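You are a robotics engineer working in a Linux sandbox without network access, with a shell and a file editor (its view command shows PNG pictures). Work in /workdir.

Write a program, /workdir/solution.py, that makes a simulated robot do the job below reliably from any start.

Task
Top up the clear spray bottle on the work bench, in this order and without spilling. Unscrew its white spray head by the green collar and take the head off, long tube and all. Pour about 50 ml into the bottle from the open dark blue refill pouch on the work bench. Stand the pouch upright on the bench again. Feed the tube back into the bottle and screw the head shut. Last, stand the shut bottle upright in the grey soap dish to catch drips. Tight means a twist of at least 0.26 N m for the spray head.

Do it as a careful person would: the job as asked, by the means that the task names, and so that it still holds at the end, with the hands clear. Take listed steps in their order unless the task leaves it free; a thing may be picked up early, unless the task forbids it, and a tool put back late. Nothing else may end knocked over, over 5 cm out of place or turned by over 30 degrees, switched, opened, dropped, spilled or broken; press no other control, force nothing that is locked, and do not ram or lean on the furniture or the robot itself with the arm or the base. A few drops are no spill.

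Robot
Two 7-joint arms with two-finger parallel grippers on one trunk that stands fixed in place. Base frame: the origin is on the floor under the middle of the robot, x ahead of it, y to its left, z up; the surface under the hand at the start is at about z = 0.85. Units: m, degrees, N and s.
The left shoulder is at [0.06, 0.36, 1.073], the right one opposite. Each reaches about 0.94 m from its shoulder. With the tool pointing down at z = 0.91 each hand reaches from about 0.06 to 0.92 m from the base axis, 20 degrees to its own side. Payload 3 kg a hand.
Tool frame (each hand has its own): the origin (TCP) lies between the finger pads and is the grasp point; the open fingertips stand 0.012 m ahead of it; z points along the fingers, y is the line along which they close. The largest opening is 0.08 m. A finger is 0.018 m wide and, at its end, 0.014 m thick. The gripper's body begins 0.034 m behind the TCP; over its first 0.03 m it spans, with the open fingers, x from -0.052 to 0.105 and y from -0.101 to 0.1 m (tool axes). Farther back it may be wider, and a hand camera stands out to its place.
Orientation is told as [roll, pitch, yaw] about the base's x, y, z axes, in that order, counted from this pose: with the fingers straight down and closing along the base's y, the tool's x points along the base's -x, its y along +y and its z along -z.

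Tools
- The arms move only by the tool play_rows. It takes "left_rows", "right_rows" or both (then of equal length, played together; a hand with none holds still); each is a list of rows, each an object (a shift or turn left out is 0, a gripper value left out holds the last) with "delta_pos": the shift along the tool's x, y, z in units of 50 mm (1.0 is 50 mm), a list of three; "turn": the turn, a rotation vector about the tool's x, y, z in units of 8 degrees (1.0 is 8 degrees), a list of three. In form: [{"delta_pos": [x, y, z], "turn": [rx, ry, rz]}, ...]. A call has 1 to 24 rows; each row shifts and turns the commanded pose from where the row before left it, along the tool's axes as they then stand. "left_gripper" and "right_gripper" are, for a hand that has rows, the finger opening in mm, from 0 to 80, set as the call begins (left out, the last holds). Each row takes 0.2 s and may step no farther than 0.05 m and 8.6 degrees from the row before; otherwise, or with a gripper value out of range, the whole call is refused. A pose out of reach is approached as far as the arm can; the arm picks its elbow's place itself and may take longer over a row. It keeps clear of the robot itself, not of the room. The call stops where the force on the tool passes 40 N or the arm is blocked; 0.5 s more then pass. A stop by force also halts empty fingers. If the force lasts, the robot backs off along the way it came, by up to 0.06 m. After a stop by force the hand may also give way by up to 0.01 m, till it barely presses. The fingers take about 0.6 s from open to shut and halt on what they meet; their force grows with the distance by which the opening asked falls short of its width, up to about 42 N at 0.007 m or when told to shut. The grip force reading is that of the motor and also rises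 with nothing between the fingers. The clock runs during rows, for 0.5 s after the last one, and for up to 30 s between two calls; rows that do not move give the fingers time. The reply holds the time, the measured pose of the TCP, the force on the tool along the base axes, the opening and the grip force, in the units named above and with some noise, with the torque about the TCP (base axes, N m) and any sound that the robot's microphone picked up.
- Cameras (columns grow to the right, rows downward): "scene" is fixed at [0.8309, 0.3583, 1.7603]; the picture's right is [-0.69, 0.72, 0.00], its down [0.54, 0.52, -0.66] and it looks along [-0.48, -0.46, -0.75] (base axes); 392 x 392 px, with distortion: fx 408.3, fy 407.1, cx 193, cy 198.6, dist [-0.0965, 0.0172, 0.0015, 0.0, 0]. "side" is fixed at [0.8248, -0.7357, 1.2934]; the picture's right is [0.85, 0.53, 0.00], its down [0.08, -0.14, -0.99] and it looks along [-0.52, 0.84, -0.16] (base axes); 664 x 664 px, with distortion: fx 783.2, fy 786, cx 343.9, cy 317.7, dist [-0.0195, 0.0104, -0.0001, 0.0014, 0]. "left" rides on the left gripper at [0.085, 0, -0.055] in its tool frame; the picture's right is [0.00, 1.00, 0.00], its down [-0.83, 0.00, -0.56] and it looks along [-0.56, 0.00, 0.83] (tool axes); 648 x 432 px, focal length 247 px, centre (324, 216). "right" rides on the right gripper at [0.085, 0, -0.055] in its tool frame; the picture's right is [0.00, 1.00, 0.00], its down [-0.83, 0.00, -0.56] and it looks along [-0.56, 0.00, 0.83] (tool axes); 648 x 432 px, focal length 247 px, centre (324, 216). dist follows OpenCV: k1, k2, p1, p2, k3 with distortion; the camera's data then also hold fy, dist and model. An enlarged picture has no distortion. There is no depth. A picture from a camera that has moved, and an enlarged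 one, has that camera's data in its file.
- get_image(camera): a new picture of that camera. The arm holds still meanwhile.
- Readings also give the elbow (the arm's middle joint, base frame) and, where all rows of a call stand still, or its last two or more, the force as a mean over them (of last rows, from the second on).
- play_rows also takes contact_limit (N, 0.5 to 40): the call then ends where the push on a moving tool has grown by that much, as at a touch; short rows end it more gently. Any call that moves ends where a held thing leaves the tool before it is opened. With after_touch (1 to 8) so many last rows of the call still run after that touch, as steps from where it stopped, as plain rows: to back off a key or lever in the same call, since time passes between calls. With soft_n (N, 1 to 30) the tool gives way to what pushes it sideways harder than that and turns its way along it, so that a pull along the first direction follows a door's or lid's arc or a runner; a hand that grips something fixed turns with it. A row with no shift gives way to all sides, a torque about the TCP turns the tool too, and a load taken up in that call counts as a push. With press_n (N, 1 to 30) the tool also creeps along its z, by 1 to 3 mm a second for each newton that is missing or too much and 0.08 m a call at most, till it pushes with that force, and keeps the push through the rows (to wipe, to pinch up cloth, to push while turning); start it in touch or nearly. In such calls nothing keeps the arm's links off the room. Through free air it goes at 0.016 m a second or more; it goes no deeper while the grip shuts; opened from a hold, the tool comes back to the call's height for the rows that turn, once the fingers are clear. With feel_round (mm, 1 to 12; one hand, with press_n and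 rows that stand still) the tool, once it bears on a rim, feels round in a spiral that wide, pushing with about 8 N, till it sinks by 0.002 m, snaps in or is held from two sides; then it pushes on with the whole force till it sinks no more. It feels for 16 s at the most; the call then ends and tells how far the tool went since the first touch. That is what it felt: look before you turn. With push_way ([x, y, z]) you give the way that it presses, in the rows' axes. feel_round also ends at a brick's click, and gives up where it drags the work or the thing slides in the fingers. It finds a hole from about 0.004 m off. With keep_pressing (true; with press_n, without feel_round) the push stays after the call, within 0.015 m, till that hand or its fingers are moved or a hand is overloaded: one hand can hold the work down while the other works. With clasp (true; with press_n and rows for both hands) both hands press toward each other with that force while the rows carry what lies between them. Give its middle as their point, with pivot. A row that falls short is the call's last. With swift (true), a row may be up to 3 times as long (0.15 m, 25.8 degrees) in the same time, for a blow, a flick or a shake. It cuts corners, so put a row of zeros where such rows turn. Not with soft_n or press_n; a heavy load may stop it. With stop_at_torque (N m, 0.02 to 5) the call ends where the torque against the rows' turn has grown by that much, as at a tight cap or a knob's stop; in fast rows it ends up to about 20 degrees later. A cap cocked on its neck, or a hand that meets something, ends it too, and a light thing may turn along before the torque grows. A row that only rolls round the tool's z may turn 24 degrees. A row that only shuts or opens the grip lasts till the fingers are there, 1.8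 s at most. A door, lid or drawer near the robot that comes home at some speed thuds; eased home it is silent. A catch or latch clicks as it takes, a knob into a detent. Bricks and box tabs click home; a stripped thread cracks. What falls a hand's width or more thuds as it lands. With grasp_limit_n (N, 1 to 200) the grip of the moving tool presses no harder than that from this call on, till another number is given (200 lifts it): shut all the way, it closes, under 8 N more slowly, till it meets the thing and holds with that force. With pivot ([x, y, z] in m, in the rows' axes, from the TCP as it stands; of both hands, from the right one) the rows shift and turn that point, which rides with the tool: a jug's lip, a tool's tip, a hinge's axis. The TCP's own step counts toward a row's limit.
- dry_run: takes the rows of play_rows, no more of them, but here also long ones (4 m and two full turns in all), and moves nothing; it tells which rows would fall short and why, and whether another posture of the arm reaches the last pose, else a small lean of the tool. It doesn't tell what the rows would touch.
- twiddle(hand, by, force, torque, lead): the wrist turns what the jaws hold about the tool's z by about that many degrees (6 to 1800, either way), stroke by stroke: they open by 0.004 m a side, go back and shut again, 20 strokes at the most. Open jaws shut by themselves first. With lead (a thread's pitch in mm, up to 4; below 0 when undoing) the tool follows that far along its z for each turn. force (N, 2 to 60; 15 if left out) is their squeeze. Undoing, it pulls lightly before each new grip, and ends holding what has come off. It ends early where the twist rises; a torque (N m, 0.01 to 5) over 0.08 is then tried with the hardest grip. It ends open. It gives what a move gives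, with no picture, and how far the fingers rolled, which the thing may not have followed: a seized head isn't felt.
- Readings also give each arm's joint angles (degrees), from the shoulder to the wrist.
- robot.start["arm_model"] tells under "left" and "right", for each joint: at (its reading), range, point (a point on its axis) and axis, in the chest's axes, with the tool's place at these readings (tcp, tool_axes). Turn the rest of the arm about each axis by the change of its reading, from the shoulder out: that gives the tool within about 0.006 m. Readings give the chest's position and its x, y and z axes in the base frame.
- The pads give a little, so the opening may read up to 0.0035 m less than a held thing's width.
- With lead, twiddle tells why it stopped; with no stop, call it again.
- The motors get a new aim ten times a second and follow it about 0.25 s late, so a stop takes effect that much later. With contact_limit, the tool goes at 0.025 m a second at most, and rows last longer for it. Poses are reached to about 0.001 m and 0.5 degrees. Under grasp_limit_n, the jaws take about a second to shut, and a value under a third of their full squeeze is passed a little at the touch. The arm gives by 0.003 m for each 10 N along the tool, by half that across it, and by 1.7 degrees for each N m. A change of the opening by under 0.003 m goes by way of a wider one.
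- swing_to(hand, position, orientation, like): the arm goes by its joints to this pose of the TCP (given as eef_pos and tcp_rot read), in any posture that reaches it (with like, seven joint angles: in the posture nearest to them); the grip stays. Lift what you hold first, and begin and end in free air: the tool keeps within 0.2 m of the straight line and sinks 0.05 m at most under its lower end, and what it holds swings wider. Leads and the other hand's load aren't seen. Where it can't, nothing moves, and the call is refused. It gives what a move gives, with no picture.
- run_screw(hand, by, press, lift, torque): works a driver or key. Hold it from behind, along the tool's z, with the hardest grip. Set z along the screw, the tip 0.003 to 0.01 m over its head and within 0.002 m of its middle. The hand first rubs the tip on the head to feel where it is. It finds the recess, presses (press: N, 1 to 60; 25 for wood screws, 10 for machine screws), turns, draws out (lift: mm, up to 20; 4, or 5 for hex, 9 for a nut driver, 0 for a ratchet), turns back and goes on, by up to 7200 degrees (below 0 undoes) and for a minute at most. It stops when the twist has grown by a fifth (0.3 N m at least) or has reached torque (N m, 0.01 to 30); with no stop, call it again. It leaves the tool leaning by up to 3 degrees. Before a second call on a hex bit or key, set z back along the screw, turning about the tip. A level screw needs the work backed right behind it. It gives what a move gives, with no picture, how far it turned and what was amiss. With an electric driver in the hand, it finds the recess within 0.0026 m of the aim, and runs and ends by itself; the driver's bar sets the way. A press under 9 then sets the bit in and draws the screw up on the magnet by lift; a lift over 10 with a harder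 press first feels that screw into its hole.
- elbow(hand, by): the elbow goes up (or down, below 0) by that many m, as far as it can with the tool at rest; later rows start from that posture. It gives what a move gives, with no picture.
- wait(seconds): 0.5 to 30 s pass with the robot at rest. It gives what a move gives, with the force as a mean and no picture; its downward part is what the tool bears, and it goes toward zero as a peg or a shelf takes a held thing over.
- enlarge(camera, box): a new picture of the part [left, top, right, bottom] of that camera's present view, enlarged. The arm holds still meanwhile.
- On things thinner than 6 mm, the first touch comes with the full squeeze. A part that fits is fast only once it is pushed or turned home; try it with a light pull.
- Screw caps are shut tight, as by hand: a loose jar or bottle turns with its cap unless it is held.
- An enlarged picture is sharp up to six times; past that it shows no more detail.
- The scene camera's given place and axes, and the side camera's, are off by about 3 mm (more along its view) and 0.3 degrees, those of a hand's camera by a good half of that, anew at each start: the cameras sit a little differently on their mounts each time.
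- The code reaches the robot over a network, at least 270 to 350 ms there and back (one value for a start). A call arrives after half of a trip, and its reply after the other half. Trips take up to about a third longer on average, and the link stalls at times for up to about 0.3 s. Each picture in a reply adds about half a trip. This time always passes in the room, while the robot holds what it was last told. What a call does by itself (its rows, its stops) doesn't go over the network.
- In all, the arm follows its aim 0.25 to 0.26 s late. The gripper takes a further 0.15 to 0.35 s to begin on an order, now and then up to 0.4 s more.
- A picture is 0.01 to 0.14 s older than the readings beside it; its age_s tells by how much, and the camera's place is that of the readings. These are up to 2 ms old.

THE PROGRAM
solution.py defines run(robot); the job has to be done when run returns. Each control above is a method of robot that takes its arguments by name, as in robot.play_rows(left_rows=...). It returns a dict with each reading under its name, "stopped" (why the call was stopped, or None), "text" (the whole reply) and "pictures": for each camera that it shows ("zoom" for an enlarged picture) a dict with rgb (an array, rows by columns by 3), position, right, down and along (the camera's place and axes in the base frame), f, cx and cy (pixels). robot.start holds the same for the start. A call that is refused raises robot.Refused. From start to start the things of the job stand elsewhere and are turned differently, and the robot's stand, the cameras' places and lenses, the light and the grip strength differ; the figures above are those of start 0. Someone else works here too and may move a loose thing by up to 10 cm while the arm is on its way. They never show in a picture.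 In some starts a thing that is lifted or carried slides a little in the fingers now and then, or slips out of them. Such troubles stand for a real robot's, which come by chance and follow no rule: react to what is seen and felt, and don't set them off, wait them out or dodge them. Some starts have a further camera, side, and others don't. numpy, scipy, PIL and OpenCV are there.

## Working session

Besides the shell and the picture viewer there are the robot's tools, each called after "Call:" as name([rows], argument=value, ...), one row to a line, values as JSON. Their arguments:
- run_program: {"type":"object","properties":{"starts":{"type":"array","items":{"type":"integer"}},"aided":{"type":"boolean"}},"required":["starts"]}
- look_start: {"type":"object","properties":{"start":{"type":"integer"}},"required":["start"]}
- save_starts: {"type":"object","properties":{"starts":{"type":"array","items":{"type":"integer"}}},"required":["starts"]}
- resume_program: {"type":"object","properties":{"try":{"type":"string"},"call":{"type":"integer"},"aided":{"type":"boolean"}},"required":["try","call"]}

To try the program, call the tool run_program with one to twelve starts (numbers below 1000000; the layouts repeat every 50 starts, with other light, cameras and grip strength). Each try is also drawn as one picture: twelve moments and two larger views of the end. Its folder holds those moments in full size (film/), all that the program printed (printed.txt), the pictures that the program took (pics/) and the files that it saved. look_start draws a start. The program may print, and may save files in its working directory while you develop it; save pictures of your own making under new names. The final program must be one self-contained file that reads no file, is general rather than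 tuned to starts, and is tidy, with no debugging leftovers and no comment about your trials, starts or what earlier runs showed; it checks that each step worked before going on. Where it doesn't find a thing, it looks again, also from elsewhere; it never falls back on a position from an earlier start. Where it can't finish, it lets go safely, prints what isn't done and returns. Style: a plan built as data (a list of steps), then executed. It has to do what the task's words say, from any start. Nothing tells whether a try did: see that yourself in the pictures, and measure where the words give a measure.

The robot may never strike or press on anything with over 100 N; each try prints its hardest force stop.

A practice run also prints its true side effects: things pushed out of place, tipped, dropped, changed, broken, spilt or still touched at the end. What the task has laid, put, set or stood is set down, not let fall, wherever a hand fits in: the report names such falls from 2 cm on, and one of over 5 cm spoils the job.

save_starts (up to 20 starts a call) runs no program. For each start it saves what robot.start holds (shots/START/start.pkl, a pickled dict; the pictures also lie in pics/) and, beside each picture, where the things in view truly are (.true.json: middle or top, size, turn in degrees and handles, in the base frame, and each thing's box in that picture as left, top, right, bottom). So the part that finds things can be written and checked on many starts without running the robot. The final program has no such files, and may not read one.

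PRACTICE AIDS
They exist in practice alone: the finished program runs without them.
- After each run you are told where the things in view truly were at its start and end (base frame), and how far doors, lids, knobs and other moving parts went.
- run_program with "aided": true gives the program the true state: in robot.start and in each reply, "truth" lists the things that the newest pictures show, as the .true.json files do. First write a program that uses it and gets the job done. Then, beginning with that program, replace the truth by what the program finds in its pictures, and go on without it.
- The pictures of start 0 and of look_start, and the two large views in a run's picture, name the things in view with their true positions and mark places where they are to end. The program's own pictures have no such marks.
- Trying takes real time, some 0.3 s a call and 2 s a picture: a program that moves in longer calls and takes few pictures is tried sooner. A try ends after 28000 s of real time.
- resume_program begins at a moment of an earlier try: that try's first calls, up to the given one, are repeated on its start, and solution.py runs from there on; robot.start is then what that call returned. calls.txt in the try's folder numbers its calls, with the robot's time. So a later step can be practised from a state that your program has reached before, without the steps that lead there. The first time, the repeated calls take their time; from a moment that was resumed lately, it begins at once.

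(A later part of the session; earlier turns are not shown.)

```bash
cd /workdir/dev; cat p2_find.py p3_rig.py
```

```text
# ---------------------------------------------------------------- finding things

def millimetres(*points):
    return np.vstack(points) / 1000


def oval(long, wide, height, middle=0, squareness=2):
    """Points round a level oval with these half axes."""
    angles = np.radians(np.arange(0, 360, 12))
    circle = np.column_stack([np.cos(angles), np.sin(angles)])
    outline = circle / norm(circle, squareness, axis=1, keepdims=True) * [long, wide]
    return np.column_stack([outline + [middle, 0], np.full(len(angles), height)])


def placed(points, thing):
    """A thing's own points in the base frame. A thing is (x, y, heading, lift off the bench)."""
    cos, sin = toward(thing[2])
    return points @ np.array([[cos, sin, 0], [-sin, cos, 0], [0, 0, 1]]) + point(thing, thing[3])


class Model(NamedTuple):
    """How a thing looks. Probes, parts and marks are lists of (feature, points, weight)."""
    name: str
    probes: list    # spots that show a feature (or lack it), for the rough search
    parts: list     # convex shapes whose outlines stand out, for the fit
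    freedom: tuple  # how far the fit steps in x, y, heading and lift for each metre of slack
    slacks: tuple
    least: float    # the lowest score that counts as seen
    marks: list = []  # like the probes, but fine enough for the fit

    def match(self, view, thing, slack):
        outlines = [weight * view.contrast(feature, placed(points, thing), slack)
                    for feature, points, weight in self.parts]
        marks = [weight * view.sample(feature, placed(points, thing), 0.6 * slack)
                 for feature, points, weight in self.marks]
        return sum(outlines + marks)


COLLAR = Model(
    "collar",
    probes=[("green", millimetres(oval(12, 12, 224)[::6]), 1)],
    parts=[("green", millimetres(oval(16.3, 16.3, 217), oval(16.5, 16.5, 239.5)), 1)],
    freedom=(1, 1, 0, 0), slacks=(0.005, 0.002, 0.0007), least=0.22)

HELD_COLLAR = COLLAR._replace(freedom=(1, 1, 0, 1), least=0.15)

HEAD = COLLAR._replace(
    name="spray head",
    probes=COLLAR.probes + [("green", millimetres([50, 0, 272]), 0.7)],
    parts=COLLAR.parts + [("green", millimetres(oval(6, 8, 262, 49, 3), oval(6, 8, 279, 49, 3)), 0.5)],
    freedom=(1, 1, 1000, 0))

LOOSE_HEAD = HEAD._replace(freedom=(1, 1, 1000, 1))

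POUCH_RIM = millimetres(oval(14.4, 7.8, 234.5, 47.6), np.linspace([31, 0, 236], [19, 0, 248], 8))
POUCH = Model(
    "pouch",
    probes=[("blue", millimetres([[u, 0, h] for u in (-45, 0, 45) for h in (135, 205)]), 1),
            ("blue", millimetres([[u, 0, 190] for u in (-85, 85)], [[u, 0, 280] for u in (-30, 30)]), -0.6),
            ("line", POUCH_RIM[::5], 1)],
    parts=[("blue", millimetres([-61, 0, 250], [22, 0, 250], oval(14, 7, 234, 47.6),
                                oval(59, 11, 150), oval(58, 13, 70), oval(52, 17, 0)), 1)],
    marks=[("line", POUCH_RIM, 0.6), ("line", millimetres(oval(8, 3, 234.5, 47.6)), -0.4)],
    freedom=(1, 1, 800, 0), slacks=(0.008, 0.003, 0.001), least=0.32)

DISH_SHAPE = millimetres(oval(62, 45, 24, 0, 4.5), oval(52, 35, 0, 0, 4.5))
DISH = Model(
    "soap dish",
    probes=[("slate", millimetres(oval(48, 31, 18, 0, 4)[::3], [0, 0, 10]), 1),
            ("slate", millimetres(oval(78, 60, 18, 0, 4)[::3]), -0.7)],
    parts=[("slate", DISH_SHAPE, 1), ("light", DISH_SHAPE, -0.4)],
    freedom=(1, 1, 1000, 0), slacks=(0.008, 0.004), least=0.25)

BOTTLE = Model(
    "bottle",
    probes=[("clear", millimetres([[0, 0, h] for h in (60, 100, 140, 180, 220)]), 1),
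            ("blue", millimetres(oval(20, 8, 12)[::5]), 1),
            ("dark", millimetres([[0, 0, h] for h in (10, 60, 100, 140, 180, 220)]), -2)],
    parts=[("clear", millimetres(oval(38, 21, 0), oval(47, 26, 60), oval(45, 25, 115), oval(28, 21, 160)), 1),
           ("blue", millimetres(oval(34, 18, 3, 0, 2.5), oval(40, 22, 24, 0, 2.5)), 0.4)],
    marks=[("dark", millimetres([[0, 0, h] for h in (60, 100, 140, 180)]), -0.3)],
    freedom=(1, 1, 1000, 0), slacks=(0.008, 0.003), least=0.12)

NECK = Model(
    "bottle's neck",
    probes=[("clear", millimetres([[0, 0, h] for h in (190, 205, 220, 232)]), 1),
            ("clear", millimetres(oval(26, 26, 244)[::3]), -1)],
    parts=[("clear", millimetres(oval(13.3, 13.3, 238), oval(14.3, 14.3, 229), oval(14.3, 14.3, 222)), 1),
           ("clear", millimetres(oval(16.3, 16.3, 212), oval(20, 20, 200), oval(21.3, 21.3, 180)), 0.5)],
    freedom=(1, 1, 0, 0), slacks=(0.002, 0.0007), least=0.1)

TUBE_TIP = Model(
    "tube's tip",
    probes=[("clear", millimetres([[0, 0, h] for h in (3, 8, 13, 18)]), 1),
            ("clear", millimetres(oval(9, 9, 10)[::3], [[0, 0, -8]] * 3), -1)],
    parts=[("clear", millimetres(oval(2, 2, 0), oval(2, 2, 20, -1.5)), 1)],
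    freedom=(1, 1, 0, 0), slacks=(0.003, 0.001), least=0.33)


def likely_places(model, views, near, within):
    """Scan the bench, or the part of it round `near`, for a few distinct likely places of a thing."""
    low, high = ((0.2, -0.6), (1.05, 0.6)) if near is None else (near[:2] - within, near[:2] + within)
    step, lift = within / 15, 0.0 if near is None else near[3]
    cells = np.mgrid[low[0]:high[0]:step, low[1]:high[1]:step, 0:1].reshape(3, -1).T[:, None]
    headings = range(0, 360, 20) if model.freedom[2] else [near[2]]
    lifts = lift + np.linspace(-0.024, 0.024, 7) if model.freedom[3] else [lift]
    places, scores = [], []
    for stance in product(headings, lifts):
        places.append(np.column_stack([cells[:, 0, :2], np.tile(stance, (len(cells), 1))]))
        scores.append(sum(weight * view.sample(feature, cells + placed(points, (0, 0, *stance)), step / 2)
                          for feature, points, weight in model.probes for view in views))
    places, scores = np.vstack(places), np.concatenate(scores)
    for _ in range(6):
        best = places[scores.argmax()]
        yield best
        alike = (norm(places[:, :2] - best[:2], axis=1) < 2.5 * step) & (abs(wrap(places[:, 2] - best[2])) < 100)
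        scores[alike] = -np.inf


def locate(model, views, near=None, within=0.15):
    """Find a thing in the views as (x, y, heading, lift), or give None."""
    def score(thing, slack):
        doubt = 0 if near is None else 0.05 * abs(wrap(thing[2] - near[2])) / 180
        return np.mean([model.match(view, thing, slack) for view in views]) - doubt

    seeds = list(likely_places(model, views, near, within)) + ([] if near is None else [near])
    thing = refine(score, seeds, model.freedom, model.slacks)
    best_half = np.sort([model.match(view, thing, model.slacks[-1]) for view in views])[len(views) // 2:]
    locate.last = thing, best_half.mean()
    for view in views:
        view.maps.clear()
    return thing if best_half.mean() >= model.least else None


def confirm(model, views, thing, tolerance=0.012):
    """Find a thing again, more exactly, where it is thought to be."""
    seen = locate(model, views, thing, 3 * tolerance)
    if seen is None or norm(seen[:2] - thing[:2]) > tolerance or abs(wrap(seen[2] - thing[2])) > 20:
        raise Setback(f"the {model.name} is not seen where it was expected")
    return np.r_[seen[:2], thing[2] + wrap(seen[2] - thing[2]), seen[3]]


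def in_pinch(points, seat):
    """The pouch's own points in the pouring hand's axes. Its seat is (sag, shift across, shift along)."""
    upright = points[..., ::-1] * [1, -1, 1] + [-POUR_PINCH[1], seat[1], seat[2] - POUR_PINCH[0]]
    return Rotation.from_euler("y", seat[0], degrees=True).apply(upright)


def find_seat(view, tool, axes, near):
    """How the pouch sits in the pouring hand, by the pale rim and dark inside of its mouth."""
    inside = millimetres(oval(13.8, 7, 234.5, 47.6, 1.7))
    rim = millimetres(oval(14.7, 7.9, 234.5, 47.6, 1.7))

    def score(seat, slack):
        return (view.sample("line", tool + in_pinch(rim, seat) @ axes.T, 0.6 * slack)
                - view.contrast("light", tool + in_pinch(inside, seat) @ axes.T, slack) - 15 * abs(seat[2]))

    seat = refine(score, [near + (sag, 0, 0) for sag in (-10, -5, -2, 0, 2, 5)], (600, 1, 1), (0.002, 0.0006))
    find_seat.last = seat, score(seat, 0.0006)
    if score(seat, 0.0006) < 0.35 or any(abs(seat) > (5, 0.006, 0.009)):
        raise Setback("the pouch has slid in the fingers")
    return seat


def shows_nozzle(view, hand):
    """Whether the nozzle shows beyond the spray head as high as it does in a grip by the collar."""
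    lift = hand[2] - BENCH - COLLAR_HEIGHT
    edge = millimetres([[55, across, 274] for across in (-4, 0, 4)])
    stances = product(hand[3] + np.arange(-66, 67, 3), lift + np.linspace(-0.005, 0.005, 11))
    shows_nozzle.last = view.sample("green", np.array([placed(edge, (*hand[:2], *stance)) for stance in stances]), 0)
    return shows_nozzle.last.max() > 0.12


def liquid_level(view, bottle):
    """The height at which the liquid's blue ends on the bottle's far wall."""
    far = np.sign((bottle[:2] - view.position[:2]) @ toward(bottle[2]))
    heights = np.arange(0, 90, 0.1)
    lines = np.array([[(36 * far, across, height) for height in heights] for across in range(-10, 11, 2)]) / 1000
    blue = view.read("blue", view.project(placed(lines, bottle)), 1)
    plateau = np.median(blue[:, :80])
    if plateau < 0.25:
        raise Setback("the liquid in the bottle is not to be seen")
    return np.median(heights[np.cumsum(blue - plateau / 2, axis=1).argmax(axis=1)]) / 1000


# ---------------------------------------------------------------- room on the bench

def gap(places, thing):
    """How far places are from the side of the bottle, the pouch or the dish."""
    offsets = places - thing[:2]
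    along = np.clip(offsets @ toward(thing[2]), -0.03, 0.03)
    return norm(offsets - along[..., None] * toward(thing[2]), axis=-1) - 0.035


def grid(xs, ys, step=0.01):
    return np.moveaxis(np.mgrid[xs[0]:xs[1]:step, ys[0]:ys[1]:step], 0, -1)


def lack(value, need):
    return np.maximum(0, need - value)


class Room:
    """Where the bench is free of all but the things of the job."""
    CELL = 0.004

    def __init__(self, views, bottle, pouch, dish):
        self.cells = grid((0.16, 1.05), (-0.8, 0.9), self.CELL)
        xs, ys = self.cells[:, 0, 0], self.cells[0, :, 1]
        bare, busy = self.seen_from(views, 0.0)
        nearest = min(bottle[0], pouch[0], dish[0])
        edges = self.lines(bare, busy, abs(self.cells[..., 1]) < 0.4, axis=2)
        self.front = max(xs[edges & (xs < nearest)], default=nearest - 0.03)
        edges = self.lines(bare, busy, abs(self.cells[..., 0] - self.front - 0.18) < 0.15, axis=1)
        self.wall = min(ys[edges & (ys > 0.45)], default=ys[-1])
        free = bare.any(axis=0) & self.seen_from(views, 0.09)[0].any(axis=0)
        for thing, hidden in ((bottle, 0.08), (pouch, 0.07), (dish, 0.025)):
            free |= gap(self.cells, thing) < hidden
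        free = ~ndimage.binary_opening(~free, iterations=2)
        free &= (self.cells[..., 0] > self.front) & (self.cells[..., 1] < self.wall)
        self.distances = self.CELL * (ndimage.distance_transform_edt(free) - ndimage.distance_transform_edt(~free))

    def seen_from(self, views, height):
        """For each view, the cells behind which it sees bare bench, and those that show something else."""
        points = np.dstack([self.cells, np.full(self.cells.shape[:2], BENCH + height)])
        values = np.array([view.read("bare", view.project(points), outside=np.nan) for view in views])
        return values > 0.9, values <= 0.9

    @staticmethod
    def lines(bare, busy, band, axis):
        """Which rows or columns of cells show an edge along most of a band."""
        return (busy & band).sum(axis=(0, axis)) > 1.5 * (bare & band).sum(axis=(0, axis))

    def clearance(self, places, things=()):
        index = np.moveaxis((places - self.cells[0, 0]) / self.CELL, -1, 0)
        clutter = ndimage.map_coordinates(self.distances, index, order=1)
        return np.min([clutter] + [gap(places, thing) for thing in things], axis=0)

    def effort(self, start, end, things, tall=None):
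        """The cost of carrying a load straight; the hand on top of it needs more room from a `tall` thing."""
        places = np.linspace(*np.broadcast_arrays(start, end), 16)
        crowding = lack(self.clearance(places, things), 0.075) ** 2
        if tall is not None:
            crowding += lack(gap(places, tall), 0.13) ** 2
        return norm(end - start, axis=-1) * (1 + 20000 * crowding.mean(axis=0))

    def route(self, start, end, things, tall=None):
        """The places to carry a load through."""
        vias = grid((0.26, 0.86), (-0.6, 0.45), 0.02).reshape(-1, 2)
        cost = sum(self.effort(place[:2], vias, things, tall) for place in (start, end))
        return [vias[cost.argmin()], end[:2]]

    def is_tight(self, route):
        return self.clearance(np.linspace(route[:-1], route[1:], 40)).min() < 0.055

    def work_spot(self, dish):
        """Where both arms can swing round the bottle."""
        spots = grid((0.42, 0.66), (-0.04, 0.18)).reshape(-1, 2)
        crowding = (lack(self.clearance(spots, [dish]), 0.075) + lack(spots[:, 0] - self.front, 0.09)
                    + lack(self.clearance(spots - (0, 0.25)), 0.08) + lack(self.wall - spots[:, 1], 0.57))
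        return spots[(abs(spots - (0.45, 0.05)) @ (1, 0.5) + 10 * crowding).argmin()]

    def pouch_spot(self, work_spot, dish):
        """Where the pouch is out of the right arm's way, and ready to pour from."""
        wish = work_spot - (0.05, 0.47)
        spots = wish + grid((-0.06, 0.1), (-0.06, 0.001)).reshape(-1, 2)
        return spots[(norm(spots - wish, axis=1) + 10 * lack(self.clearance(spots, [dish]), 0.08)).argmin()]

    def spot_aside(self, bottle, pouch, dish):
        """The handiest spot for the bottle that leaves room for a hand over the pouch."""
        spots = grid((0.36, 0.68), (-0.06, 0.28)).reshape(-1, 2)
        crowding = (lack(self.clearance(spots, [dish]), 0.07) + lack(norm(spots - pouch[:2], axis=1), 0.2)
                    + lack(self.wall - spots[:, 1], 0.45) + lack(spots[:, 1] - pouch[1], 0.1))
        return spots[(self.effort(bottle[:2], spots, [pouch, dish]) + 100 * crowding).argmin()]
# ---------------------------------------------------------------- the robot

class Rig:
    """Moves the hands through poses, and reads their senses."""

    def __init__(self, robot):
        self.robot = robot
        self.state = robot.start
        self.pose = {hand: np.r_[0, 0, 0, 2 * INWARD[hand], 90] for hand in HANDS}
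        self.axes = {}
        self.camera = {}
        for hand in HANDS:
            self.sync(hand)
            self.camera[hand] = Camera(robot.start["pictures"][hand], *self.measured(hand))

    def measured(self, hand):
        turn = Rotation.from_euler("xyz", self.state[hand + "_tcp_rot"], degrees=True)
        return np.array(self.state[hand + "_eef_pos"]), turn.as_matrix() * [-1, 1, -1]

    def sync(self, hand):
        """Take the measured pose as the one that the next rows start from."""
        position, axes = self.measured(hand)
        heading = self.pose[hand][3] + wrap(heading_of(axes[:, 1]) + 90 - self.pose[hand][3])
        dip = heading_of([axes[:2, 2] @ toward(heading), -axes[2, 2]])
        self.pose[hand], self.axes[hand] = np.r_[position, heading, dip], axes

    def rows(self, hand, poses):
        position, axes = self.pose[hand][:3], self.axes[hand]
        rows = []
        for goal in poses:
            goal_axes = tool_axes(*goal[3:])
            turn = Rotation.from_matrix(axes.T @ goal_axes).as_rotvec(degrees=True)
            rows.append({"delta_pos": (axes.T @ (goal[:3] - position) / 0.05).tolist(),
                         "turn": (turn / 8).tolist()})
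            position, axes = goal[:3], goal_axes
        return rows

    def play(self, ways, pace, **options):
        """Move hands together through their lists of poses; tell why they stopped early."""
        ways = {hand: np.vstack([self.pose[hand], way]) for hand, way in ways.items()}
        legs = np.diff(np.stack(list(ways.values())), axis=1)
        effort = np.maximum(norm(legs[..., :3], axis=2) / 0.05, norm(legs[..., 3:], axis=2) / 8.6)
        marks = np.r_[0, np.cumsum(effort.max(axis=0) / pace + 1e-6)]
        cuts = np.linspace(0, marks[-1], int(marks[-1] / 22) + 2)
        for begin, end in zip(cuts, cuts[1:]):
            count = np.arange(1, int(end - begin) + 4)
            eased = np.cumsum(np.minimum(3, np.minimum(count, count[::-1])))
            times = begin + (end - begin) * eased / eased[-1]
            poses = {hand: np.column_stack([np.interp(times, marks, part) for part in way.T])
                     for hand, way in ways.items()}
            rows = {hand + "_rows": self.rows(hand, poses[hand]) for hand in ways}
            self.state = self.robot.play_rows(**rows, **options)
            if self.state["stopped"]:
                for hand in ways:
                    self.sync(hand)
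                return self.state["stopped"]
            for hand in ways:
                self.arrive(hand, poses[hand][-1])
        return None

    def arrive(self, hand, goal):
        """Note that a hand is at its goal; when it is unloaded, learn from how it misses it."""
        position, axes = self.measured(hand)
        if norm(position - goal[:3]) > 0.012:
            self.sync(hand)
            raise Setback(f"the {hand} hand cannot reach its goal")
        share = 0.2 if norm(self.state[hand + "_wrist_force"]) < 2 else 0.0
        self.pose[hand] = goal + np.r_[share * (position - goal[:3]), 0, 0]
        self.axes[hand] = Rotation.from_matrix([tool_axes(*goal[3:]), axes]).mean([1 - share, share]).as_matrix()

    def move(self, hand, *way, pace=FREE, opening=None):
        stopped = self.play({hand: way}, pace, **({} if opening is None else {hand + "_gripper": opening}))
        if stopped:
            raise Setback(f"a move of the {hand} hand was stopped: {stopped}")

    def travel(self, hand, goal):
        """Go to a pose; unless it is close by, over the top of all that stands on the bench."""
        here = self.pose[hand]
        if norm(goal[:2] - here[:2]) > 0.025 or abs(goal[3] - here[3]) > 15:
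            self.move(hand, aloft(here), aloft(goal), goal)
        elif norm(goal[:3] - here[:3]) > 0.003 or norm(goal[3:] - here[3:]) > 1:
            self.move(hand, goal)

    def raise_elbow(self, hand):
        """Bring an elbow that has sunk back up, so that the forearm stays clear of the pouch."""
        sunk = BENCH + ELBOW_HEIGHT - self.state[hand + "_elbow"][2]
        if sunk > 0.05:
            self.state = self.robot.elbow(hand=hand, by=sunk)

    def lower(self, hand, height):
        """Sink until something bears the hand or its load; tell whether that came about."""
        return bool(self.play({hand: [at_height(self.pose[hand], height)]}, CREEP, contact_limit=2.5))

    def feel_home(self, hand):
        """Press a held thing lightly down on a rim, and feel round for where it sinks."""
        self.state = self.robot.play_rows(
            **{hand + "_rows": [{}] * 3}, press_n=4, feel_round=4, push_way=(-UP @ self.axes[hand]).tolist())
        self.sync(hand)

    def height(self, hand):
        return self.pose[hand][2] - BENCH

    def reaches(self, hand, *way):
        reply = self.robot.dry_run(**{hand + "_rows": self.rows(hand, way)})
        return "every row is in reach" in reply["text"]

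    def grip(self, hand, opening, force=200):
        """Set the fingers' opening in millimetres."""
        self.state = self.robot.play_rows(
            **{hand + "_rows": [{}] * 2, hand + "_gripper": opening}, grasp_limit_n=force)

    def width(self, hand):
        return self.state[hand + "_width"]

    def feel(self, hand, count=1):
        """The mean force and torque on a resting hand."""
        readings = []
        for _ in range(count):
            self.state = self.robot.wait(seconds=0.5)
            readings.append([self.state[hand + "_mean force"], self.state[hand + "_torque"]])
        return np.mean(readings, axis=0)

    def look(self, hand, at=None, span=0.05):
        """A view from a hand: the whole picture, or enlarged to `span` round a point."""
        camera = self.camera[hand]
        if at is None:
            return camera.view(self.robot.get_image(camera=hand)["pictures"][hand])
        position, axes = self.measured(hand)
        box = camera.box(axes.T @ (at - position), span)
        return camera.view(self.robot.enlarge(camera=hand, box=box)["pictures"]["zoom"])
```

```bash
cd /workdir/dev; sed -n 1,330p p4_job.py
```

```text
# ---------------------------------------------------------------- holding and looking

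class Hold(NamedTuple):
    widths: tuple   # the openings at which the fingers really hold the thing
    opening: float  # to take it and to let it go, in millimetres
    force: float


BY_COLLAR = Hold((0.015, 0.04), 48, 200)
BY_BODY = Hold((0.042, 0.058), 80, 35)
BY_SEAL = Hold((0.0006, 0.008), 34, 200)

STANDOFF = 0.08
SETTLING = 0.04    # how far a thing that was held askew may rock when it is let go
OVER_SMALL_THINGS = COLLAR_HEIGHT + 0.072
OPEN_DEPTH = 0.42  # farther in from the bench's edge, there may be a shelf overhead

# Where each hand looks over the bench from. It rests at the first place.
LOOKOUTS = {"left": [(0.36, 0.38), (0.36, 0.14), (0.5, 0.2), (0.3, 0.2)],
            "right": [(0.36, -0.36), (0.36, -0.14), (0.5, -0.2), (0.3, -0.2)]}


class Job:
    """What is known of the things on the bench."""

    def __init__(self, robot):
        self.rig = Rig(robot)
        self.holds = dict.fromkeys(HANDS)
        self.views = []        # of the whole bench
        self.room = None
        self.bottle = None     # x, y, the nozzle's heading, the spray head's lift
        self.body = None       # the heading of the bottle's long side
        self.pouch = None      # x, y, the heading of its mouth, 0
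        self.dish = None       # x, y, the heading of its long side, 0
        self.turner = "left"   # the hand that works the collar; the other holds the bottle
        self.undone = False    # the collar is not tight
        self.head_off = False
        self.seat = None       # of the pouch, while it is in the pouring hand
        self.tilt = 80.0       # of the pouch, for the next sip
        self.poured = 0.0


def holding(job, hand):
    hold = job.holds[hand]
    return hold is not None and hold.widths[0] < job.rig.width(hand) < hold.widths[1]


def check_hold(job, hand):
    if not holding(job, hand):
        raise Setback(f"the {hand} hand has lost its hold")


def take(job, hand, hold, *approach):
    job.holds[hand] = hold
    job.rig.move(hand, *approach, pace=CLOSE, opening=hold.opening)
    job.rig.grip(hand, 0, hold.force)
    check_hold(job, hand)


def release(job, hand):
    """Open the fingers and draw them straight back."""
    job.rig.grip(hand, job.holds[hand].opening)
    job.holds[hand] = None
    here = job.rig.pose[hand]
    job.rig.move(hand, here - np.r_[STANDOFF * tool_axes(*here[3:])[:, 2], 0, 0], pace=CARRY)


def lift(job, hand, by):
    job.rig.move(hand, shifted(job.rig.pose[hand], up=by), pace=CLOSE)
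    check_hold(job, hand)


def carry(job, hand, route, heading):
    """Carry a lifted thing along a route; the hand turns to a heading on the longest leg."""
    here = job.rig.pose[hand]
    places = np.array([here[:2], *route])
    if job.room.is_tight(places):
        here = at_height(here, OVER_SMALL_THINGS)
    longest = norm(np.diff(places, axis=0), axis=1).argmax()
    job.rig.move(hand, here, *[np.r_[place, here[2], heading if leg >= longest else here[3], here[4]]
                               for leg, place in enumerate(route)], pace=CARRY)
    check_hold(job, hand)


def set_down(job, hand, height, early=np.inf):
    """Lower a held thing until it stands, with the hand at this height or up to `early` above, and let it go."""
    if not job.rig.lower(hand, height - 0.015) or job.rig.height(hand) > height + early:
        raise Setback(f"the {hand} hand's load does not meet its support")
    release(job, hand)


def go_to_lookout(job, hand, place, dip=80):
    here = job.rig.pose[hand]
    if job.room and here[0] > job.room.front + OPEN_DEPTH:
        job.rig.move(hand, np.r_[job.room.front + OPEN_DEPTH, here[1:]])
    job.rig.move(hand, aloft(job.rig.pose[hand]), pose(np.array(place), 0.57, 2 * INWARD[hand], dip), opening=80)


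def find_bottle(job, views):
    """The bottle and the heading of its long side, or None."""
    if job.head_off:
        body = locate(BOTTLE, views, np.r_[job.bottle[:2], job.body, 0])
        bottle = None if body is None else np.r_[body[:2], job.bottle[2:]]
    elif job.bottle is None:
        bottle = locate(HEAD, views)
    else:
        bottle = locate(LOOSE_HEAD if job.undone else HEAD, views, job.bottle, 0.2)
    if bottle is None:
        return None
    if job.undone and norm(bottle[:2] - job.bottle[:2]) < 0.015:
        return bottle, job.body
    body = locate(BOTTLE, views, np.r_[bottle[:3], 0], 0.01)
    in_line = body is None or (not job.undone and abs(wrap(body[2] - bottle[2], 180)) < 30)
    return bottle, bottle[2] if in_line else body[2]


def survey(job):
    """Look from more and more places, until the bottle, the pouch and the dish are all found."""
    views = []
    for turn in range(len(LOOKOUTS["right"])):
        for hand in ["right"] if job.head_off else HANDS:
            go_to_lookout(job, hand, LOOKOUTS[hand][turn])
            views.append(job.rig.look(hand))
        if turn > 0:
            found = find_bottle(job, views), locate(POUCH, views), locate(DISH, views)
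            if all(thing is not None for thing in found):
                (job.bottle, job.body), job.pouch, job.dish = found
                job.views = job.views[:4] + views
                job.room = Room(job.views, job.bottle, job.pouch, job.dish)
                return
    raise Setback("the bottle, the pouch and the dish are not all seen standing on the bench")


# ---------------------------------------------------------------- setting out

# The headings from which each hand can turn the collar, and hold the bottle's body.
TURN_RANGE = {"left": (-135.0, -55.0), "right": (65.0, 135.0)}
HOLD_RANGE = {"left": (-95.0, -60.0), "right": (60.0, 95.0)}
NOZZLE_LEEWAY = 45.0  # the collar is free only from behind the nozzle, give or take this
POUR_HEADING = 80.0


def at_collar(bottle, heading, back=0.0):
    return pose(bottle, COLLAR_HEIGHT + bottle[3], heading, back=back)


def fits_collar(job, hand, bottle, heading):
    """Whether a hand can get at the collar from this heading, clear of the pouch and the wall."""
    arm = bottle[:2] - np.outer([0.12, 0.22, 0.32], toward(heading))
    return (gap(arm, job.pouch).min() > 0.11 and arm[:, 1].max() < job.room.wall - 0.1
            and job.rig.reaches(hand, at_collar(bottle, heading, STANDOFF), at_collar(bottle, heading)))


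def circle_to(job, hand, heading):
    """Bring a free hand to its standoff from the collar, round the bottle if it is there already."""
    here, goal = job.rig.pose[hand], at_collar(job.bottle, heading, STANDOFF)
    if abs(heading - here[3]) > 1 and norm(here[:3] - at_collar(job.bottle, here[3], STANDOFF)[:3]) < 0.04:
        job.rig.move(hand, *arc(here, job.bottle, heading - here[3]), goal)
    else:
        job.rig.travel(hand, goal)
    job.rig.raise_elbow(hand)


def sight_head(job):
    """Look at the spray head from above and a little to one side, where the nozzle shows."""
    aside = (0.1 if job.bottle[0] < 0.44 else -0.1, 0)
    job.rig.travel("left", shifted(pose(job.bottle, 0.4, INWARD["left"], 25, back=0.1), aside))
    job.bottle = confirm(HEAD, [job.rig.look("left")], job.bottle)


def sight_collar(job, hand, tolerance=0.012):
    view = job.rig.look(hand, point(job.bottle, 0.24), 0.05 + tolerance)
    job.bottle = confirm(COLLAR, [view], job.bottle, tolerance)


def grip_collar(job, hand, heading):
    circle_to(job, hand, heading)
    sight_collar(job, hand)
    take(job, hand, BY_COLLAR, at_collar(job.bottle, heading, 0.05), at_collar(job.bottle, heading))


def carry_bottle(job, hand, spot, heading, obstacles):
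    angle = heading - job.rig.pose[hand][3]
    carry(job, hand, job.room.route(job.bottle, spot, obstacles), heading)
    job.bottle = np.r_[spot[:2], job.bottle[2] + angle, job.bottle[3]]
    job.body += angle


def shift_bottle(job, spot):
    """Carry the bottle to a spot by its collar, and stand it with its long side across the robot."""
    turn = wrap(90 - job.body, 180)
    for hand, aside in product(HANDS, (-10, -25, 5, -40, 20, 35)):
        heading = wrap(job.bottle[2] + aside)
        handy = max(abs(heading - INWARD[hand]), abs(heading + turn - INWARD[hand])) < 60
        if handy and fits_collar(job, hand, job.bottle, heading):
            grip_collar(job, hand, heading)
            lift(job, hand, 0.03)
            carry_bottle(job, hand, spot, heading + turn, [job.pouch, job.dish])
            set_down(job, hand, COLLAR_HEIGHT)
            sight_collar(job, hand, SETTLING)
            return
    raise Setback("the collar is out of reach")


def make_room(job):
    """Move the bottle off if its head is in the way of a hand over the pouch."""
    ends = job.bottle[:2] + np.outer([-0.04, 0.01, 0.06], toward(job.bottle[2]))
    if norm(ends - job.pouch[:2], axis=1).min() < 0.135:
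        go_to_lookout(job, "right", LOOKOUTS["right"][0])
        sight_head(job)
        shift_bottle(job, job.room.spot_aside(job.bottle, job.pouch, job.dish))
    go_to_lookout(job, "left", LOOKOUTS["left"][0])


def park_pouch(job):
    """Stand the pouch to the right of where the bottle is worked on, with its mouth toward it."""
    rig = job.rig
    work_spot = job.bottle[:2] if job.undone else job.room.work_spot(job.dish)
    spot = job.room.pouch_spot(work_spot, job.dish)
    ahead, aside = job.pouch[:2] - work_spot
    if -0.13 < ahead < 0.07 and -0.56 < aside < -0.445 and abs(wrap(job.pouch[2] - POUR_HEADING)) < 10:
        return

    def over(height, dip):
        return pose(job.pouch, height, heading + wrap(job.pouch[2] - heading, 180), dip)

    if rig.pose["right"][4] < 45:
        go_to_lookout(job, "right", LOOKOUTS["right"][0])
    heading = 210 + wrap(job.pouch[2] - 210, 180)
    dip = next((dip for dip in (90, 110, 70)
                if rig.reaches("right", aloft(over(LIFT_PINCH, dip)), over(LIFT_PINCH, dip))), None)
    if dip is None:
        raise Setback("the pouch is out of reach")
    rig.travel("right", aloft(over(LIFT_PINCH, dip)))
    job.pouch = confirm(POUCH, [rig.look("right")], job.pouch)
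    take(job, "right", BY_SEAL, over(0.28, dip), over(LIFT_PINCH, dip))
    lift(job, "right", 0.03)
    heading = rig.pose["right"][3]
    carry(job, "right", job.room.route(job.pouch, spot, [job.bottle, job.dish], tall=job.bottle), heading)
    carry(job, "right", [spot], 170 + wrap(heading + POUR_HEADING - job.pouch[2] - 170))
    set_down(job, "right", LIFT_PINCH)
    job.pouch = confirm(POUCH, [rig.look("right")], np.r_[spot, POUR_HEADING, 0], SETTLING)


def centre_bottle(job):
    """Bring the bottle between the hands."""
    job.rig.travel("right", pose(job.pouch, 0.4, INWARD["right"], 25))
    sight_head(job)
    spot = job.room.work_spot(job.dish)
    slack = 4 if job.undone else 1
    if norm(job.bottle[:2] - spot) > 0.015 * slack or abs(wrap(job.body - 90, 180)) > 5 * slack:
        shift_bottle(job, spot)
    circle_to(job, "left", INWARD["left"])


# ---------------------------------------------------------------- the screw

SNUG_TORQUE, TIGHT_TORQUE, JAM_TORQUE = 0.18, 0.42, 0.8


def at_body(bottle, heading, back=0.0):
    return pose(bottle, 0.11, heading, back=0.018 + back)


def hold_bottle(job, hand):
    """Take the bottle by its body, so that the other hand can work the collar."""
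    heading = INWARD[hand] + wrap(job.body - INWARD[hand], 180)
    if abs(heading - INWARD[hand]) > 35:
        raise Setback("the bottle stands too far askew to be held")
    job.turner = OTHER[hand]
    circle_to(job, hand, heading)
    job.rig.move(hand, at_body(job.bottle, heading, 0.06), opening=BY_BODY.opening)
    if not job.holds[job.turner]:
        sight_collar(job, job.turner)
    take(job, hand, BY_BODY, at_body(job.bottle, heading))


def turn_bottle(job, heading):
    """Turn the whole bottle on its spot, until the hand that holds its body has this heading."""
    hand = OTHER[job.turner]
    angle = heading - job.rig.pose[hand][3]
    if abs(angle) > 1:
        job.rig.move(hand, *arc(job.rig.pose[hand], job.bottle, angle), pace=CARRY)
        job.bottle[2] += angle
        job.body += angle


def release_bottle(job):
    hand = OTHER[job.turner]
    turn_bottle(job, INWARD[hand])
    job.rig.grip(hand, BY_BODY.opening)
    job.holds[hand] = None
    job.rig.move(hand, at_body(job.bottle, INWARD[hand], 0.06), at_collar(job.bottle, INWARD[hand], STANDOFF),
                 pace=CARRY)


def best_stroke(job, way):
    """The angle of the longest stroke that the hands can make now, and the headings to begin it from."""
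    holder = OTHER[job.turner]
    turns = np.linspace(*TURN_RANGE[job.turner][::way], 41)
    holds = np.linspace(*HOLD_RANGE[holder][::-way], 15)
    strokes = [(abs(turns[-1] - turn) + abs(holds[-1] - hold), turn, hold)
               for turn in turns for hold in holds
               if abs(wrap(job.bottle[2] + hold - job.rig.pose[holder][3] - turn)) <= NOZZLE_LEEWAY]
    return max(strokes, default=(0, None, None))


def begin_stroke(job, way):
    """Take a new grip on the collar; the hands change roles when the nozzle has come round."""
    if best_stroke(job, way)[0] < 30:
        release_bottle(job)
        hold_bottle(job, job.turner)
    angle, turn, hold = best_stroke(job, way)
    if not angle:
        raise Setback("neither hand can get at the collar")
    turn_bottle(job, hold)
    grip_collar(job, job.turner, turn)


def stroke_left(job, way):
    """How far the turning and the holding hand can still swing, undoing for way = 1."""
    turner, holder = job.turner, OTHER[job.turner]
    return np.array([TURN_RANGE[turner][way > 0] - job.rig.pose[turner][3],
                     HOLD_RANGE[holder][way < 0] - job.rig.pose[holder][3]])


def twist(job, way, most=360.0, pace=CARRY, **options):
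    """Turn collar and bottle against each other, to the stroke's end or by `most`; tell of any stop."""
```

```bash
cd /workdir/dev; sed -n 331,800p p4_job.py
```

```text
    rig, hands = job.rig, (job.turner, OTHER[job.turner])
    starts = [rig.pose[hand] for hand in hands]
    angles = stroke_left(job, way)
    angles *= most / max(np.ptp(angles), most)
    rises = THREAD_PITCH * (angles[0] - angles[1]) / 360, 0.0
    stopped = rig.play({hand: arc(start, job.bottle, angle, rise)
                        for hand, start, angle, rise in zip(hands, starts, angles, rises)}, pace, **options)
    collar, body = [rig.pose[hand][3] - start[3] for hand, start in zip(hands, starts)]
    job.bottle[2] += collar
    job.bottle[3] = np.clip(job.bottle[3] + THREAD_PITCH * (collar - body) / 360, 0, THREAD_LENGTH)
    job.body += body
    for hand in hands:
        check_hold(job, hand)
    return stopped


def head_comes_up(job):
    """Pull lightly on the collar: lift it off the neck if it is free, and ease off if it is not."""
    seated = job.rig.pose["left"]
    held_back = job.rig.play({"left": [shifted(seated, up=0.03)]}, CREEP, contact_limit=10)
    check_hold(job, "left")
    if held_back:
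        job.rig.move("left", seated, pace=CREEP)
    return not held_back


def unscrew(job):
    """Undo the collar stroke by stroke. One that was loosened before is first run into its thread."""
    hold_bottle(job, "right")
    if job.undone:
        begin_stroke(job, -1)
        twist(job, -1, stop_at_torque=SNUG_TORQUE)
        release(job, job.turner)
    for _ in range(11):
        begin_stroke(job, 1)
        job.undone = True
        stopped = twist(job, 1, stop_at_torque=JAM_TORQUE)
        if stopped:
            raise Setback(f"the collar does not turn: {stopped}")
        if job.turner == "left" and head_comes_up(job):
            return
        release(job, job.turner)
    raise Setback("the spray head does not come loose")


def hold_head_aside(job):
    """Lift the tube clear, and hold the spray head where the left camera can watch the bottle."""
    here = job.rig.pose["left"]
    watch = pose(job.bottle[:2] + (-0.039, 0.261), 0.28, -135)
    check_hold(job, "left")
    if norm(here[:3] - watch[:3]) < 0.015:
        return
    job.rig.move("left", shifted(here, up=0.015),
                 at_height(shifted(here, -TUBE_BEND / 2 * toward(job.bottle[2])), TUBE_CLEAR), pace=CLOSE)
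    check_hold(job, "left")
    job.rig.move("left", at_height(watch, TUBE_CLEAR), watch, pace=CARRY)
    check_hold(job, "left")


def take_head_off(job):
    job.head_off = True
    hold_head_aside(job)
    release_bottle(job)


# ---------------------------------------------------------------- pouring

POUR_ML = 50
SIP_ML = 10
ML_PER_METRE = 3200  # of the liquid's level in the bottle
ML_PER_DEGREE = 11   # of the pouch's tilt
POUR_APPROACH = ((10, 0.03, 0.1), (40, 0.03, 0.04), (60, 0.02, 0.01))  # tilt, up, back


def sight_neck(job, headings=(120, 60)):
    """Find the open bottle's neck from close by; give the views."""
    rig, views = job.rig, []
    for heading in headings:
        here, station = rig.pose["right"], pose(job.bottle, 0.26, heading, 10, back=STANDOFF)
        if norm(here[:2] - station[:2]) < 0.1 and here[4] < 15:
            rig.move("right", *arc(here, job.bottle, heading - here[3]), station)
        else:
            rig.travel("right", station)
        views.append(rig.look("right", point(job.bottle, 0.255), 0.06))
    job.bottle[:2] = confirm(NECK, views, np.r_[job.bottle[:3], 0], 0.015)[:2]
    return views


def at_pouch(pouch, back=0.0):
    return pose(pouch, POUR_PINCH[1], wrap(pouch[2]), back=back - POUR_PINCH[0])


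def sight_lip(job):
    """See how the pouch sits in the fingers."""
    check_hold(job, "right")
    tool, axes = job.rig.measured("right")
    view = job.rig.look("right", tool + axes @ in_pinch(POUCH_LIP, job.seat), 0.045)
    job.seat = find_seat(view, tool, axes, job.seat)


def take_pouch(job):
    """Pinch the pouch's top seal at the corner away from its mouth."""
    rig = job.rig
    rig.travel("right", pose(job.pouch, 0.4, wrap(job.pouch[2]), 45, back=STANDOFF))
    views = [rig.look("right")]
    job.pouch = confirm(POUCH, views, job.pouch)
    rig.travel("right", at_pouch(job.pouch, back=STANDOFF))
    views.append(rig.look("right"))
    confirm(POUCH, views[1:], job.pouch)
    job.pouch = confirm(POUCH, views, job.pouch)
    take(job, "right", BY_SEAL, at_pouch(job.pouch))
    job.seat = np.zeros(3)
    lift(job, "right", 0.04)
    sight_lip(job)


def pouring(job, tilt, up=0.0, back=0.0):
    """The right hand's pose that has the tilted pouch's lip over the bottle's mouth."""
    goal = pose(job.bottle, MOUTH_HEIGHT + 0.01 + up, POUR_HEADING, tilt + job.seat[0], back - 0.002)
    goal[:3] -= tool_axes(*goal[3:]) @ in_pinch(POUCH_LIP, job.seat)
    return goal


def content(job):
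    """The millilitres in the bottle, but for a fixed amount."""
    view = job.rig.look("left", point(job.bottle, 0.04), 0.06)
    return ML_PER_METRE * liquid_level(view, np.r_[job.bottle[:2], job.body, 0])


def check_aim(job):
    """See that the pouch's lip and the bottle's neck are both still where they are thought to be."""
    sight_lip(job)
    confirm(NECK, [job.rig.look("left", point(job.bottle, MOUTH_HEIGHT), 0.045)], np.r_[job.bottle[:3], 0], 0.009)


def pour(job):
    """Pour in sips, and read the bottle's level after each to choose the next one's tilt and length."""
    rig = job.rig
    before = content(job) - job.poured
    rig.move("right", *[pouring(job, *stage) for stage in POUR_APPROACH], pace=CLOSE)
    check_aim(job)
    rig.move("right", pouring(job, 72), pace=CLOSE)
    while job.poured < POUR_ML - 2:
        if job.tilt > 110:
            raise Setback("no more comes out of the pouch")
        check_aim(job)
        share = np.clip((POUR_ML - job.poured) / SIP_ML, 0.45, 1)
        rig.move("right", *[pouring(job, job.tilt - less) for less in (6, 0, 0.5, 0, 0.5, 0, 6)], pace=0.1 / share)
        rig.feel("right", 2)
        sip = content(job) - before - job.poured
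        job.poured += sip
        job.tilt += np.clip((sip + 2.5 * (SIP_ML - sip / share)) / ML_PER_DEGREE, -1, 2 * share)
    rig.move("right", pouring(job, 70), pace=CLOSE)
    rig.feel("right", 4)


def stand_pouch(job):
    """Right the pouch and stand it where it was, unless that is done already."""
    if job.seat is None:
        return
    rig = job.rig
    stages = [pouring(job, *stage) for stage in POUR_APPROACH[::-1] if stage[0] < rig.pose["right"][4] - 3]
    rig.move("right", *stages, shifted(at_pouch(job.pouch), up=0.04), pace=CLOSE)
    check_hold(job, "right")
    set_down(job, "right", POUR_PINCH[1])
    job.seat = None
    job.pouch = confirm(POUCH, [rig.look("right")], job.pouch, SETTLING)


# ---------------------------------------------------------------- closing up

def regain_head(job):
    """Take the spray head off again if it has slipped out of the fingers onto the bottle."""
    if not job.head_off:
        centre_bottle(job)
        unscrew(job)
        take_head_off(job)


def aim_tube(job):
    """Tip the left hand until the tube is seen hanging straight; give the pose that has it over the neck."""
    rig = job.rig
    hover = pose(job.bottle[:2] - TUBE_BEND * toward(job.bottle[2]), TUBE_CLEAR, TURN_RANGE["left"][1])
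    for headings in [(120, 60), (60, 120)] * 4:
        check_hold(job, "left")
        rig.move("left", at_height(rig.pose["left"], TUBE_CLEAR), hover, pace=CARRY)
        views = sight_neck(job, headings)
        tip = locate(TUBE_TIP, views, np.r_[job.bottle[:3], TUBE_CLEAR - TUBE_LENGTH], 0.06)
        if tip is None:
            hover[4] = wrap(hover[4] - 1, 66) - 12
            continue
        miss = tip[:2] - job.bottle[:2]
        lean = np.degrees(miss @ toward(hover[3]) / TUBE_LENGTH)
        if abs(lean) < 2:
            return shifted(hover, -miss)
        hover[4] = np.clip(hover[4] + lean, -45, 21)
    raise Setback("the tube's tip is not seen over the bottle")


def right_head(job):
    """Turn a spray head that has swung in the fingers upright again, with the bottle's neck guiding its tube."""
    rig = job.rig
    here = rig.pose["left"]
    hold_bottle(job, "right")
    rig.grip("left", 0, 12)
    rig.move("left", np.r_[here[:4], 5], np.r_[here[:4], 0], pace=CLOSE)
    rig.grip("left", 0, BY_COLLAR.force)
    release_bottle(job)


def feed_tube(job):
    """Lower the tube into the bottle, until the collar hangs level a little above the neck."""
    rig = job.rig
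    for _ in range(3):
        aimed = aim_tube(job)
        if rig.play({"left": [aimed, shifted(aimed, up=-0.06)]}, 2 * CREEP, contact_limit=2):
            raise Setback("the tube does not go in")
        upright = abs(aimed[4]) < 8
        rig.move("left", pose(job.bottle, COLLAR_HEIGHT + (0.06 if upright else 0.12), *aimed[3:]), pace=CLOSE)
        if upright:
            return
        right_head(job)
    raise Setback("the spray head does not come upright in the fingers")


def seat_collar(job):
    """Centre the collar over the neck by sight, steady the bottle, and feel the collar home."""
    rig = job.rig
    views = sight_neck(job, (60, 120))
    tool = rig.measured("left")[0] - BENCH * UP
    collar = confirm(HELD_COLLAR, views, np.r_[tool[:2], 0, tool[2] - COLLAR_HEIGHT], 0.015)
    seated = tool[2] - collar[3] + THREAD_LENGTH
    above = pose(job.bottle[:2] + tool[:2] - collar[:2], seated + 0.024, *rig.pose["left"][3:])
    hold_bottle(job, "right")
    for _ in range(5):
        rig.move("left", above, pace=2 * CREEP)
        if not rig.lower("left", seated - 0.008):
            break
        if rig.height("left") > seated + 0.008:
            rig.feel_home("left")
        check_hold(job, "left")
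        if rig.height("left") < seated + 0.008:
            job.head_off, job.bottle[3] = False, THREAD_LENGTH
            return
    raise Setback("the collar does not sit on the neck")


def screw_shut(job):
    """Screw on in full strokes, and in small steps once the collar resists."""
    if not job.holds["left"]:
        circle_to(job, "left", INWARD["left"])
        hold_bottle(job, "right")
    for _ in range(12):
        if not job.holds[job.turner]:
            begin_stroke(job, -1)
        twist(job, -1, stop_at_torque=SNUG_TORQUE)
        torque = job.rig.feel(job.turner, 2)[1][2]
        while torque < TIGHT_TORQUE and stroke_left(job, -1)[0] < -1:
            twist(job, -1, most=2.0 if torque > 0.15 else 8.0, pace=CLOSE)
            torque = job.rig.feel(job.turner, 2)[1][2]
        release(job, job.turner)
        if torque >= TIGHT_TORQUE:
            release_bottle(job)
            if job.bottle[3] > THREAD_LENGTH / 2:
                raise Setback("the collar binds before it is down")
            job.undone, job.bottle[3] = False, 0.0
            return
    raise Setback("the spray head does not come tight")


def sight_dish(job, hand):
    ys = sorted(y for _, y in LOOKOUTS[hand][:2])
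    go_to_lookout(job, hand, (0.38, np.clip(job.dish[1] - 0.3 * np.sign(INWARD[hand]), *ys)), 90)
    seen = locate(DISH, [job.rig.look(hand)], job.dish)
    if seen is None:
        raise Setback("the soap dish is not seen near where it was")
    moved = norm(seen[:2] - job.dish[:2]) > 0.006 or abs(wrap(seen[2] - job.dish[2], 180)) > 10
    job.dish = seen
    return moved


def headings_for_dish(job, hand, takes):
    """The headings to take the bottle from and to put it down from, so that it lies along the dish."""
    choices = []
    for first in takes:
        for last in np.sign(INWARD[hand]) * np.arange(10, 106, 5):
            askew = abs(wrap(job.body + last - first - job.dish[2], 180))
            choices.append((max(askew, 6) + 0.3 * abs(abs(last) - 60), first, last))
    for _, first, last in sorted(choices)[:60]:
        if fits_collar(job, hand, job.dish, last):
            return first, last
    raise Setback("the soap dish is out of reach")


def check_collar_grip(job, hand):
    if not shows_nozzle(job.rig.look(hand), job.rig.pose[hand]):
        raise Setback("the bottle has slid in the fingers")


def into_dish(job):
    """One hand carries the bottle while the other watches the dish."""
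    hand = min(HANDS, key=lambda hand: abs(wrap(job.bottle[2] - INWARD[hand])))
    sight_dish(job, OTHER[hand])
    nozzle = INWARD[hand] + wrap(job.bottle[2] - INWARD[hand])
    takes = [heading for heading in nozzle + np.arange(-45, 46, 7.5) if 20 <= abs(heading) <= 140]
    first, last = headings_for_dish(job, hand, [heading for heading in takes
                                                if fits_collar(job, hand, job.bottle, heading)])
    grip_collar(job, hand, first)
    lift(job, hand, 0.04)
    check_collar_grip(job, hand)
    for _ in range(4):
        carry_bottle(job, hand, job.dish, last, [job.pouch])
        check_collar_grip(job, hand)
        if not sight_dish(job, OTHER[hand]):
            set_down(job, hand, COLLAR_HEIGHT + DISH_FLOOR, early=0.007)
            job.bottle[3] = DISH_FLOOR
            sight_collar(job, hand)
            return
        last = headings_for_dish(job, hand, [last])[1]
    raise Setback("the soap dish does not stay in one place")


def clear_hands(job):
    for hand in HANDS:
        go_to_lookout(job, hand, LOOKOUTS[hand][0])


# ---------------------------------------------------------------- the plan

PLAN = [
    ("find the things on the bench", [survey]),
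    ("unscrew the spray head and take it off", [make_room, park_pouch, centre_bottle, unscrew, take_head_off]),
    ("pour from the pouch into the bottle", [hold_head_aside, park_pouch, sight_neck, take_pouch, pour]),
    ("stand the pouch on the bench again", [stand_pouch, park_pouch]),
    ("feed the tube back into the bottle", [regain_head, feed_tube, seat_collar]),
    ("screw the spray head shut", [screw_shut]),
    ("stand the bottle in the soap dish", [survey, into_dish]),
    ("take the hands away", [clear_hands]),
]
ATTEMPTS = 6


def clear_of_dish(job, hand):
    """Take a bottle that hangs over the dish back to the open bench."""
    here = job.rig.pose[hand]
    if job.holds[hand] is BY_COLLAR and not job.undone and gap(here[:2], job.dish) < 0.03:
        job.bottle = np.r_[here[:2], job.bottle[2], 0]
        job.rig.move(hand, at_height(here, COLLAR_HEIGHT + 0.06), pace=CLOSE)
        carry_bottle(job, hand, job.room.work_spot(job.dish), here[3], [job.pouch])


def put_down(job):
    """Stand what the hands carry and let it go. A spray head that is off the bottle stays in hand."""
    job.head_off = job.head_off and holding(job, "left")
    if job.seat is not None and holding(job, "right"):
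        stand_pouch(job)
    job.seat = None
    for hand in (job.turner, OTHER[job.turner]):
        if hand == "left" and job.head_off:
            hold_head_aside(job)
        elif job.holds[hand] is BY_BODY:
            release_bottle(job)
        elif holding(job, hand):
            clear_of_dish(job, hand)
            set_down(job, hand, COLLAR_HEIGHT)
        elif job.holds[hand]:
            release(job, hand)


def give_up(job):
    """Put everything down, a loose spray head on its side, and take the hands away."""
    put_down(job)
    if job.head_off:
        here = job.rig.pose["left"]
        job.rig.move("left", np.r_[here[:4], 90], at_height(np.r_[here[:4], 90], 0.1), pace=CARRY)
        set_down(job, "left", 0.03)
    clear_hands(job)


def carry_out(job, steps):
    """Run the steps of one stage; after a setback, free the hands, look again and begin anew."""
    for attempt in range(ATTEMPTS):
        try:
            for step in dict.fromkeys([put_down, survey] * (attempt > 0) + steps):
                step(job)
            return True
        except (Setback, job.rig.robot.Refused) as setback:
            print(f"Setback: {setback}.")
    return False


def run(robot):
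    job = Job(robot)
    for number, (_, steps) in enumerate(PLAN):
        if not carry_out(job, steps):
            print("Not done:", "; ".join(name for name, _ in PLAN[number:]))
            try:
                give_up(job)
            except (Setback, robot.Refused) as setback:
                print(f"The hands stay where they are: {setback}.")
            return
    print(f"Done: poured about {job.poured:.0f} ml.")
```

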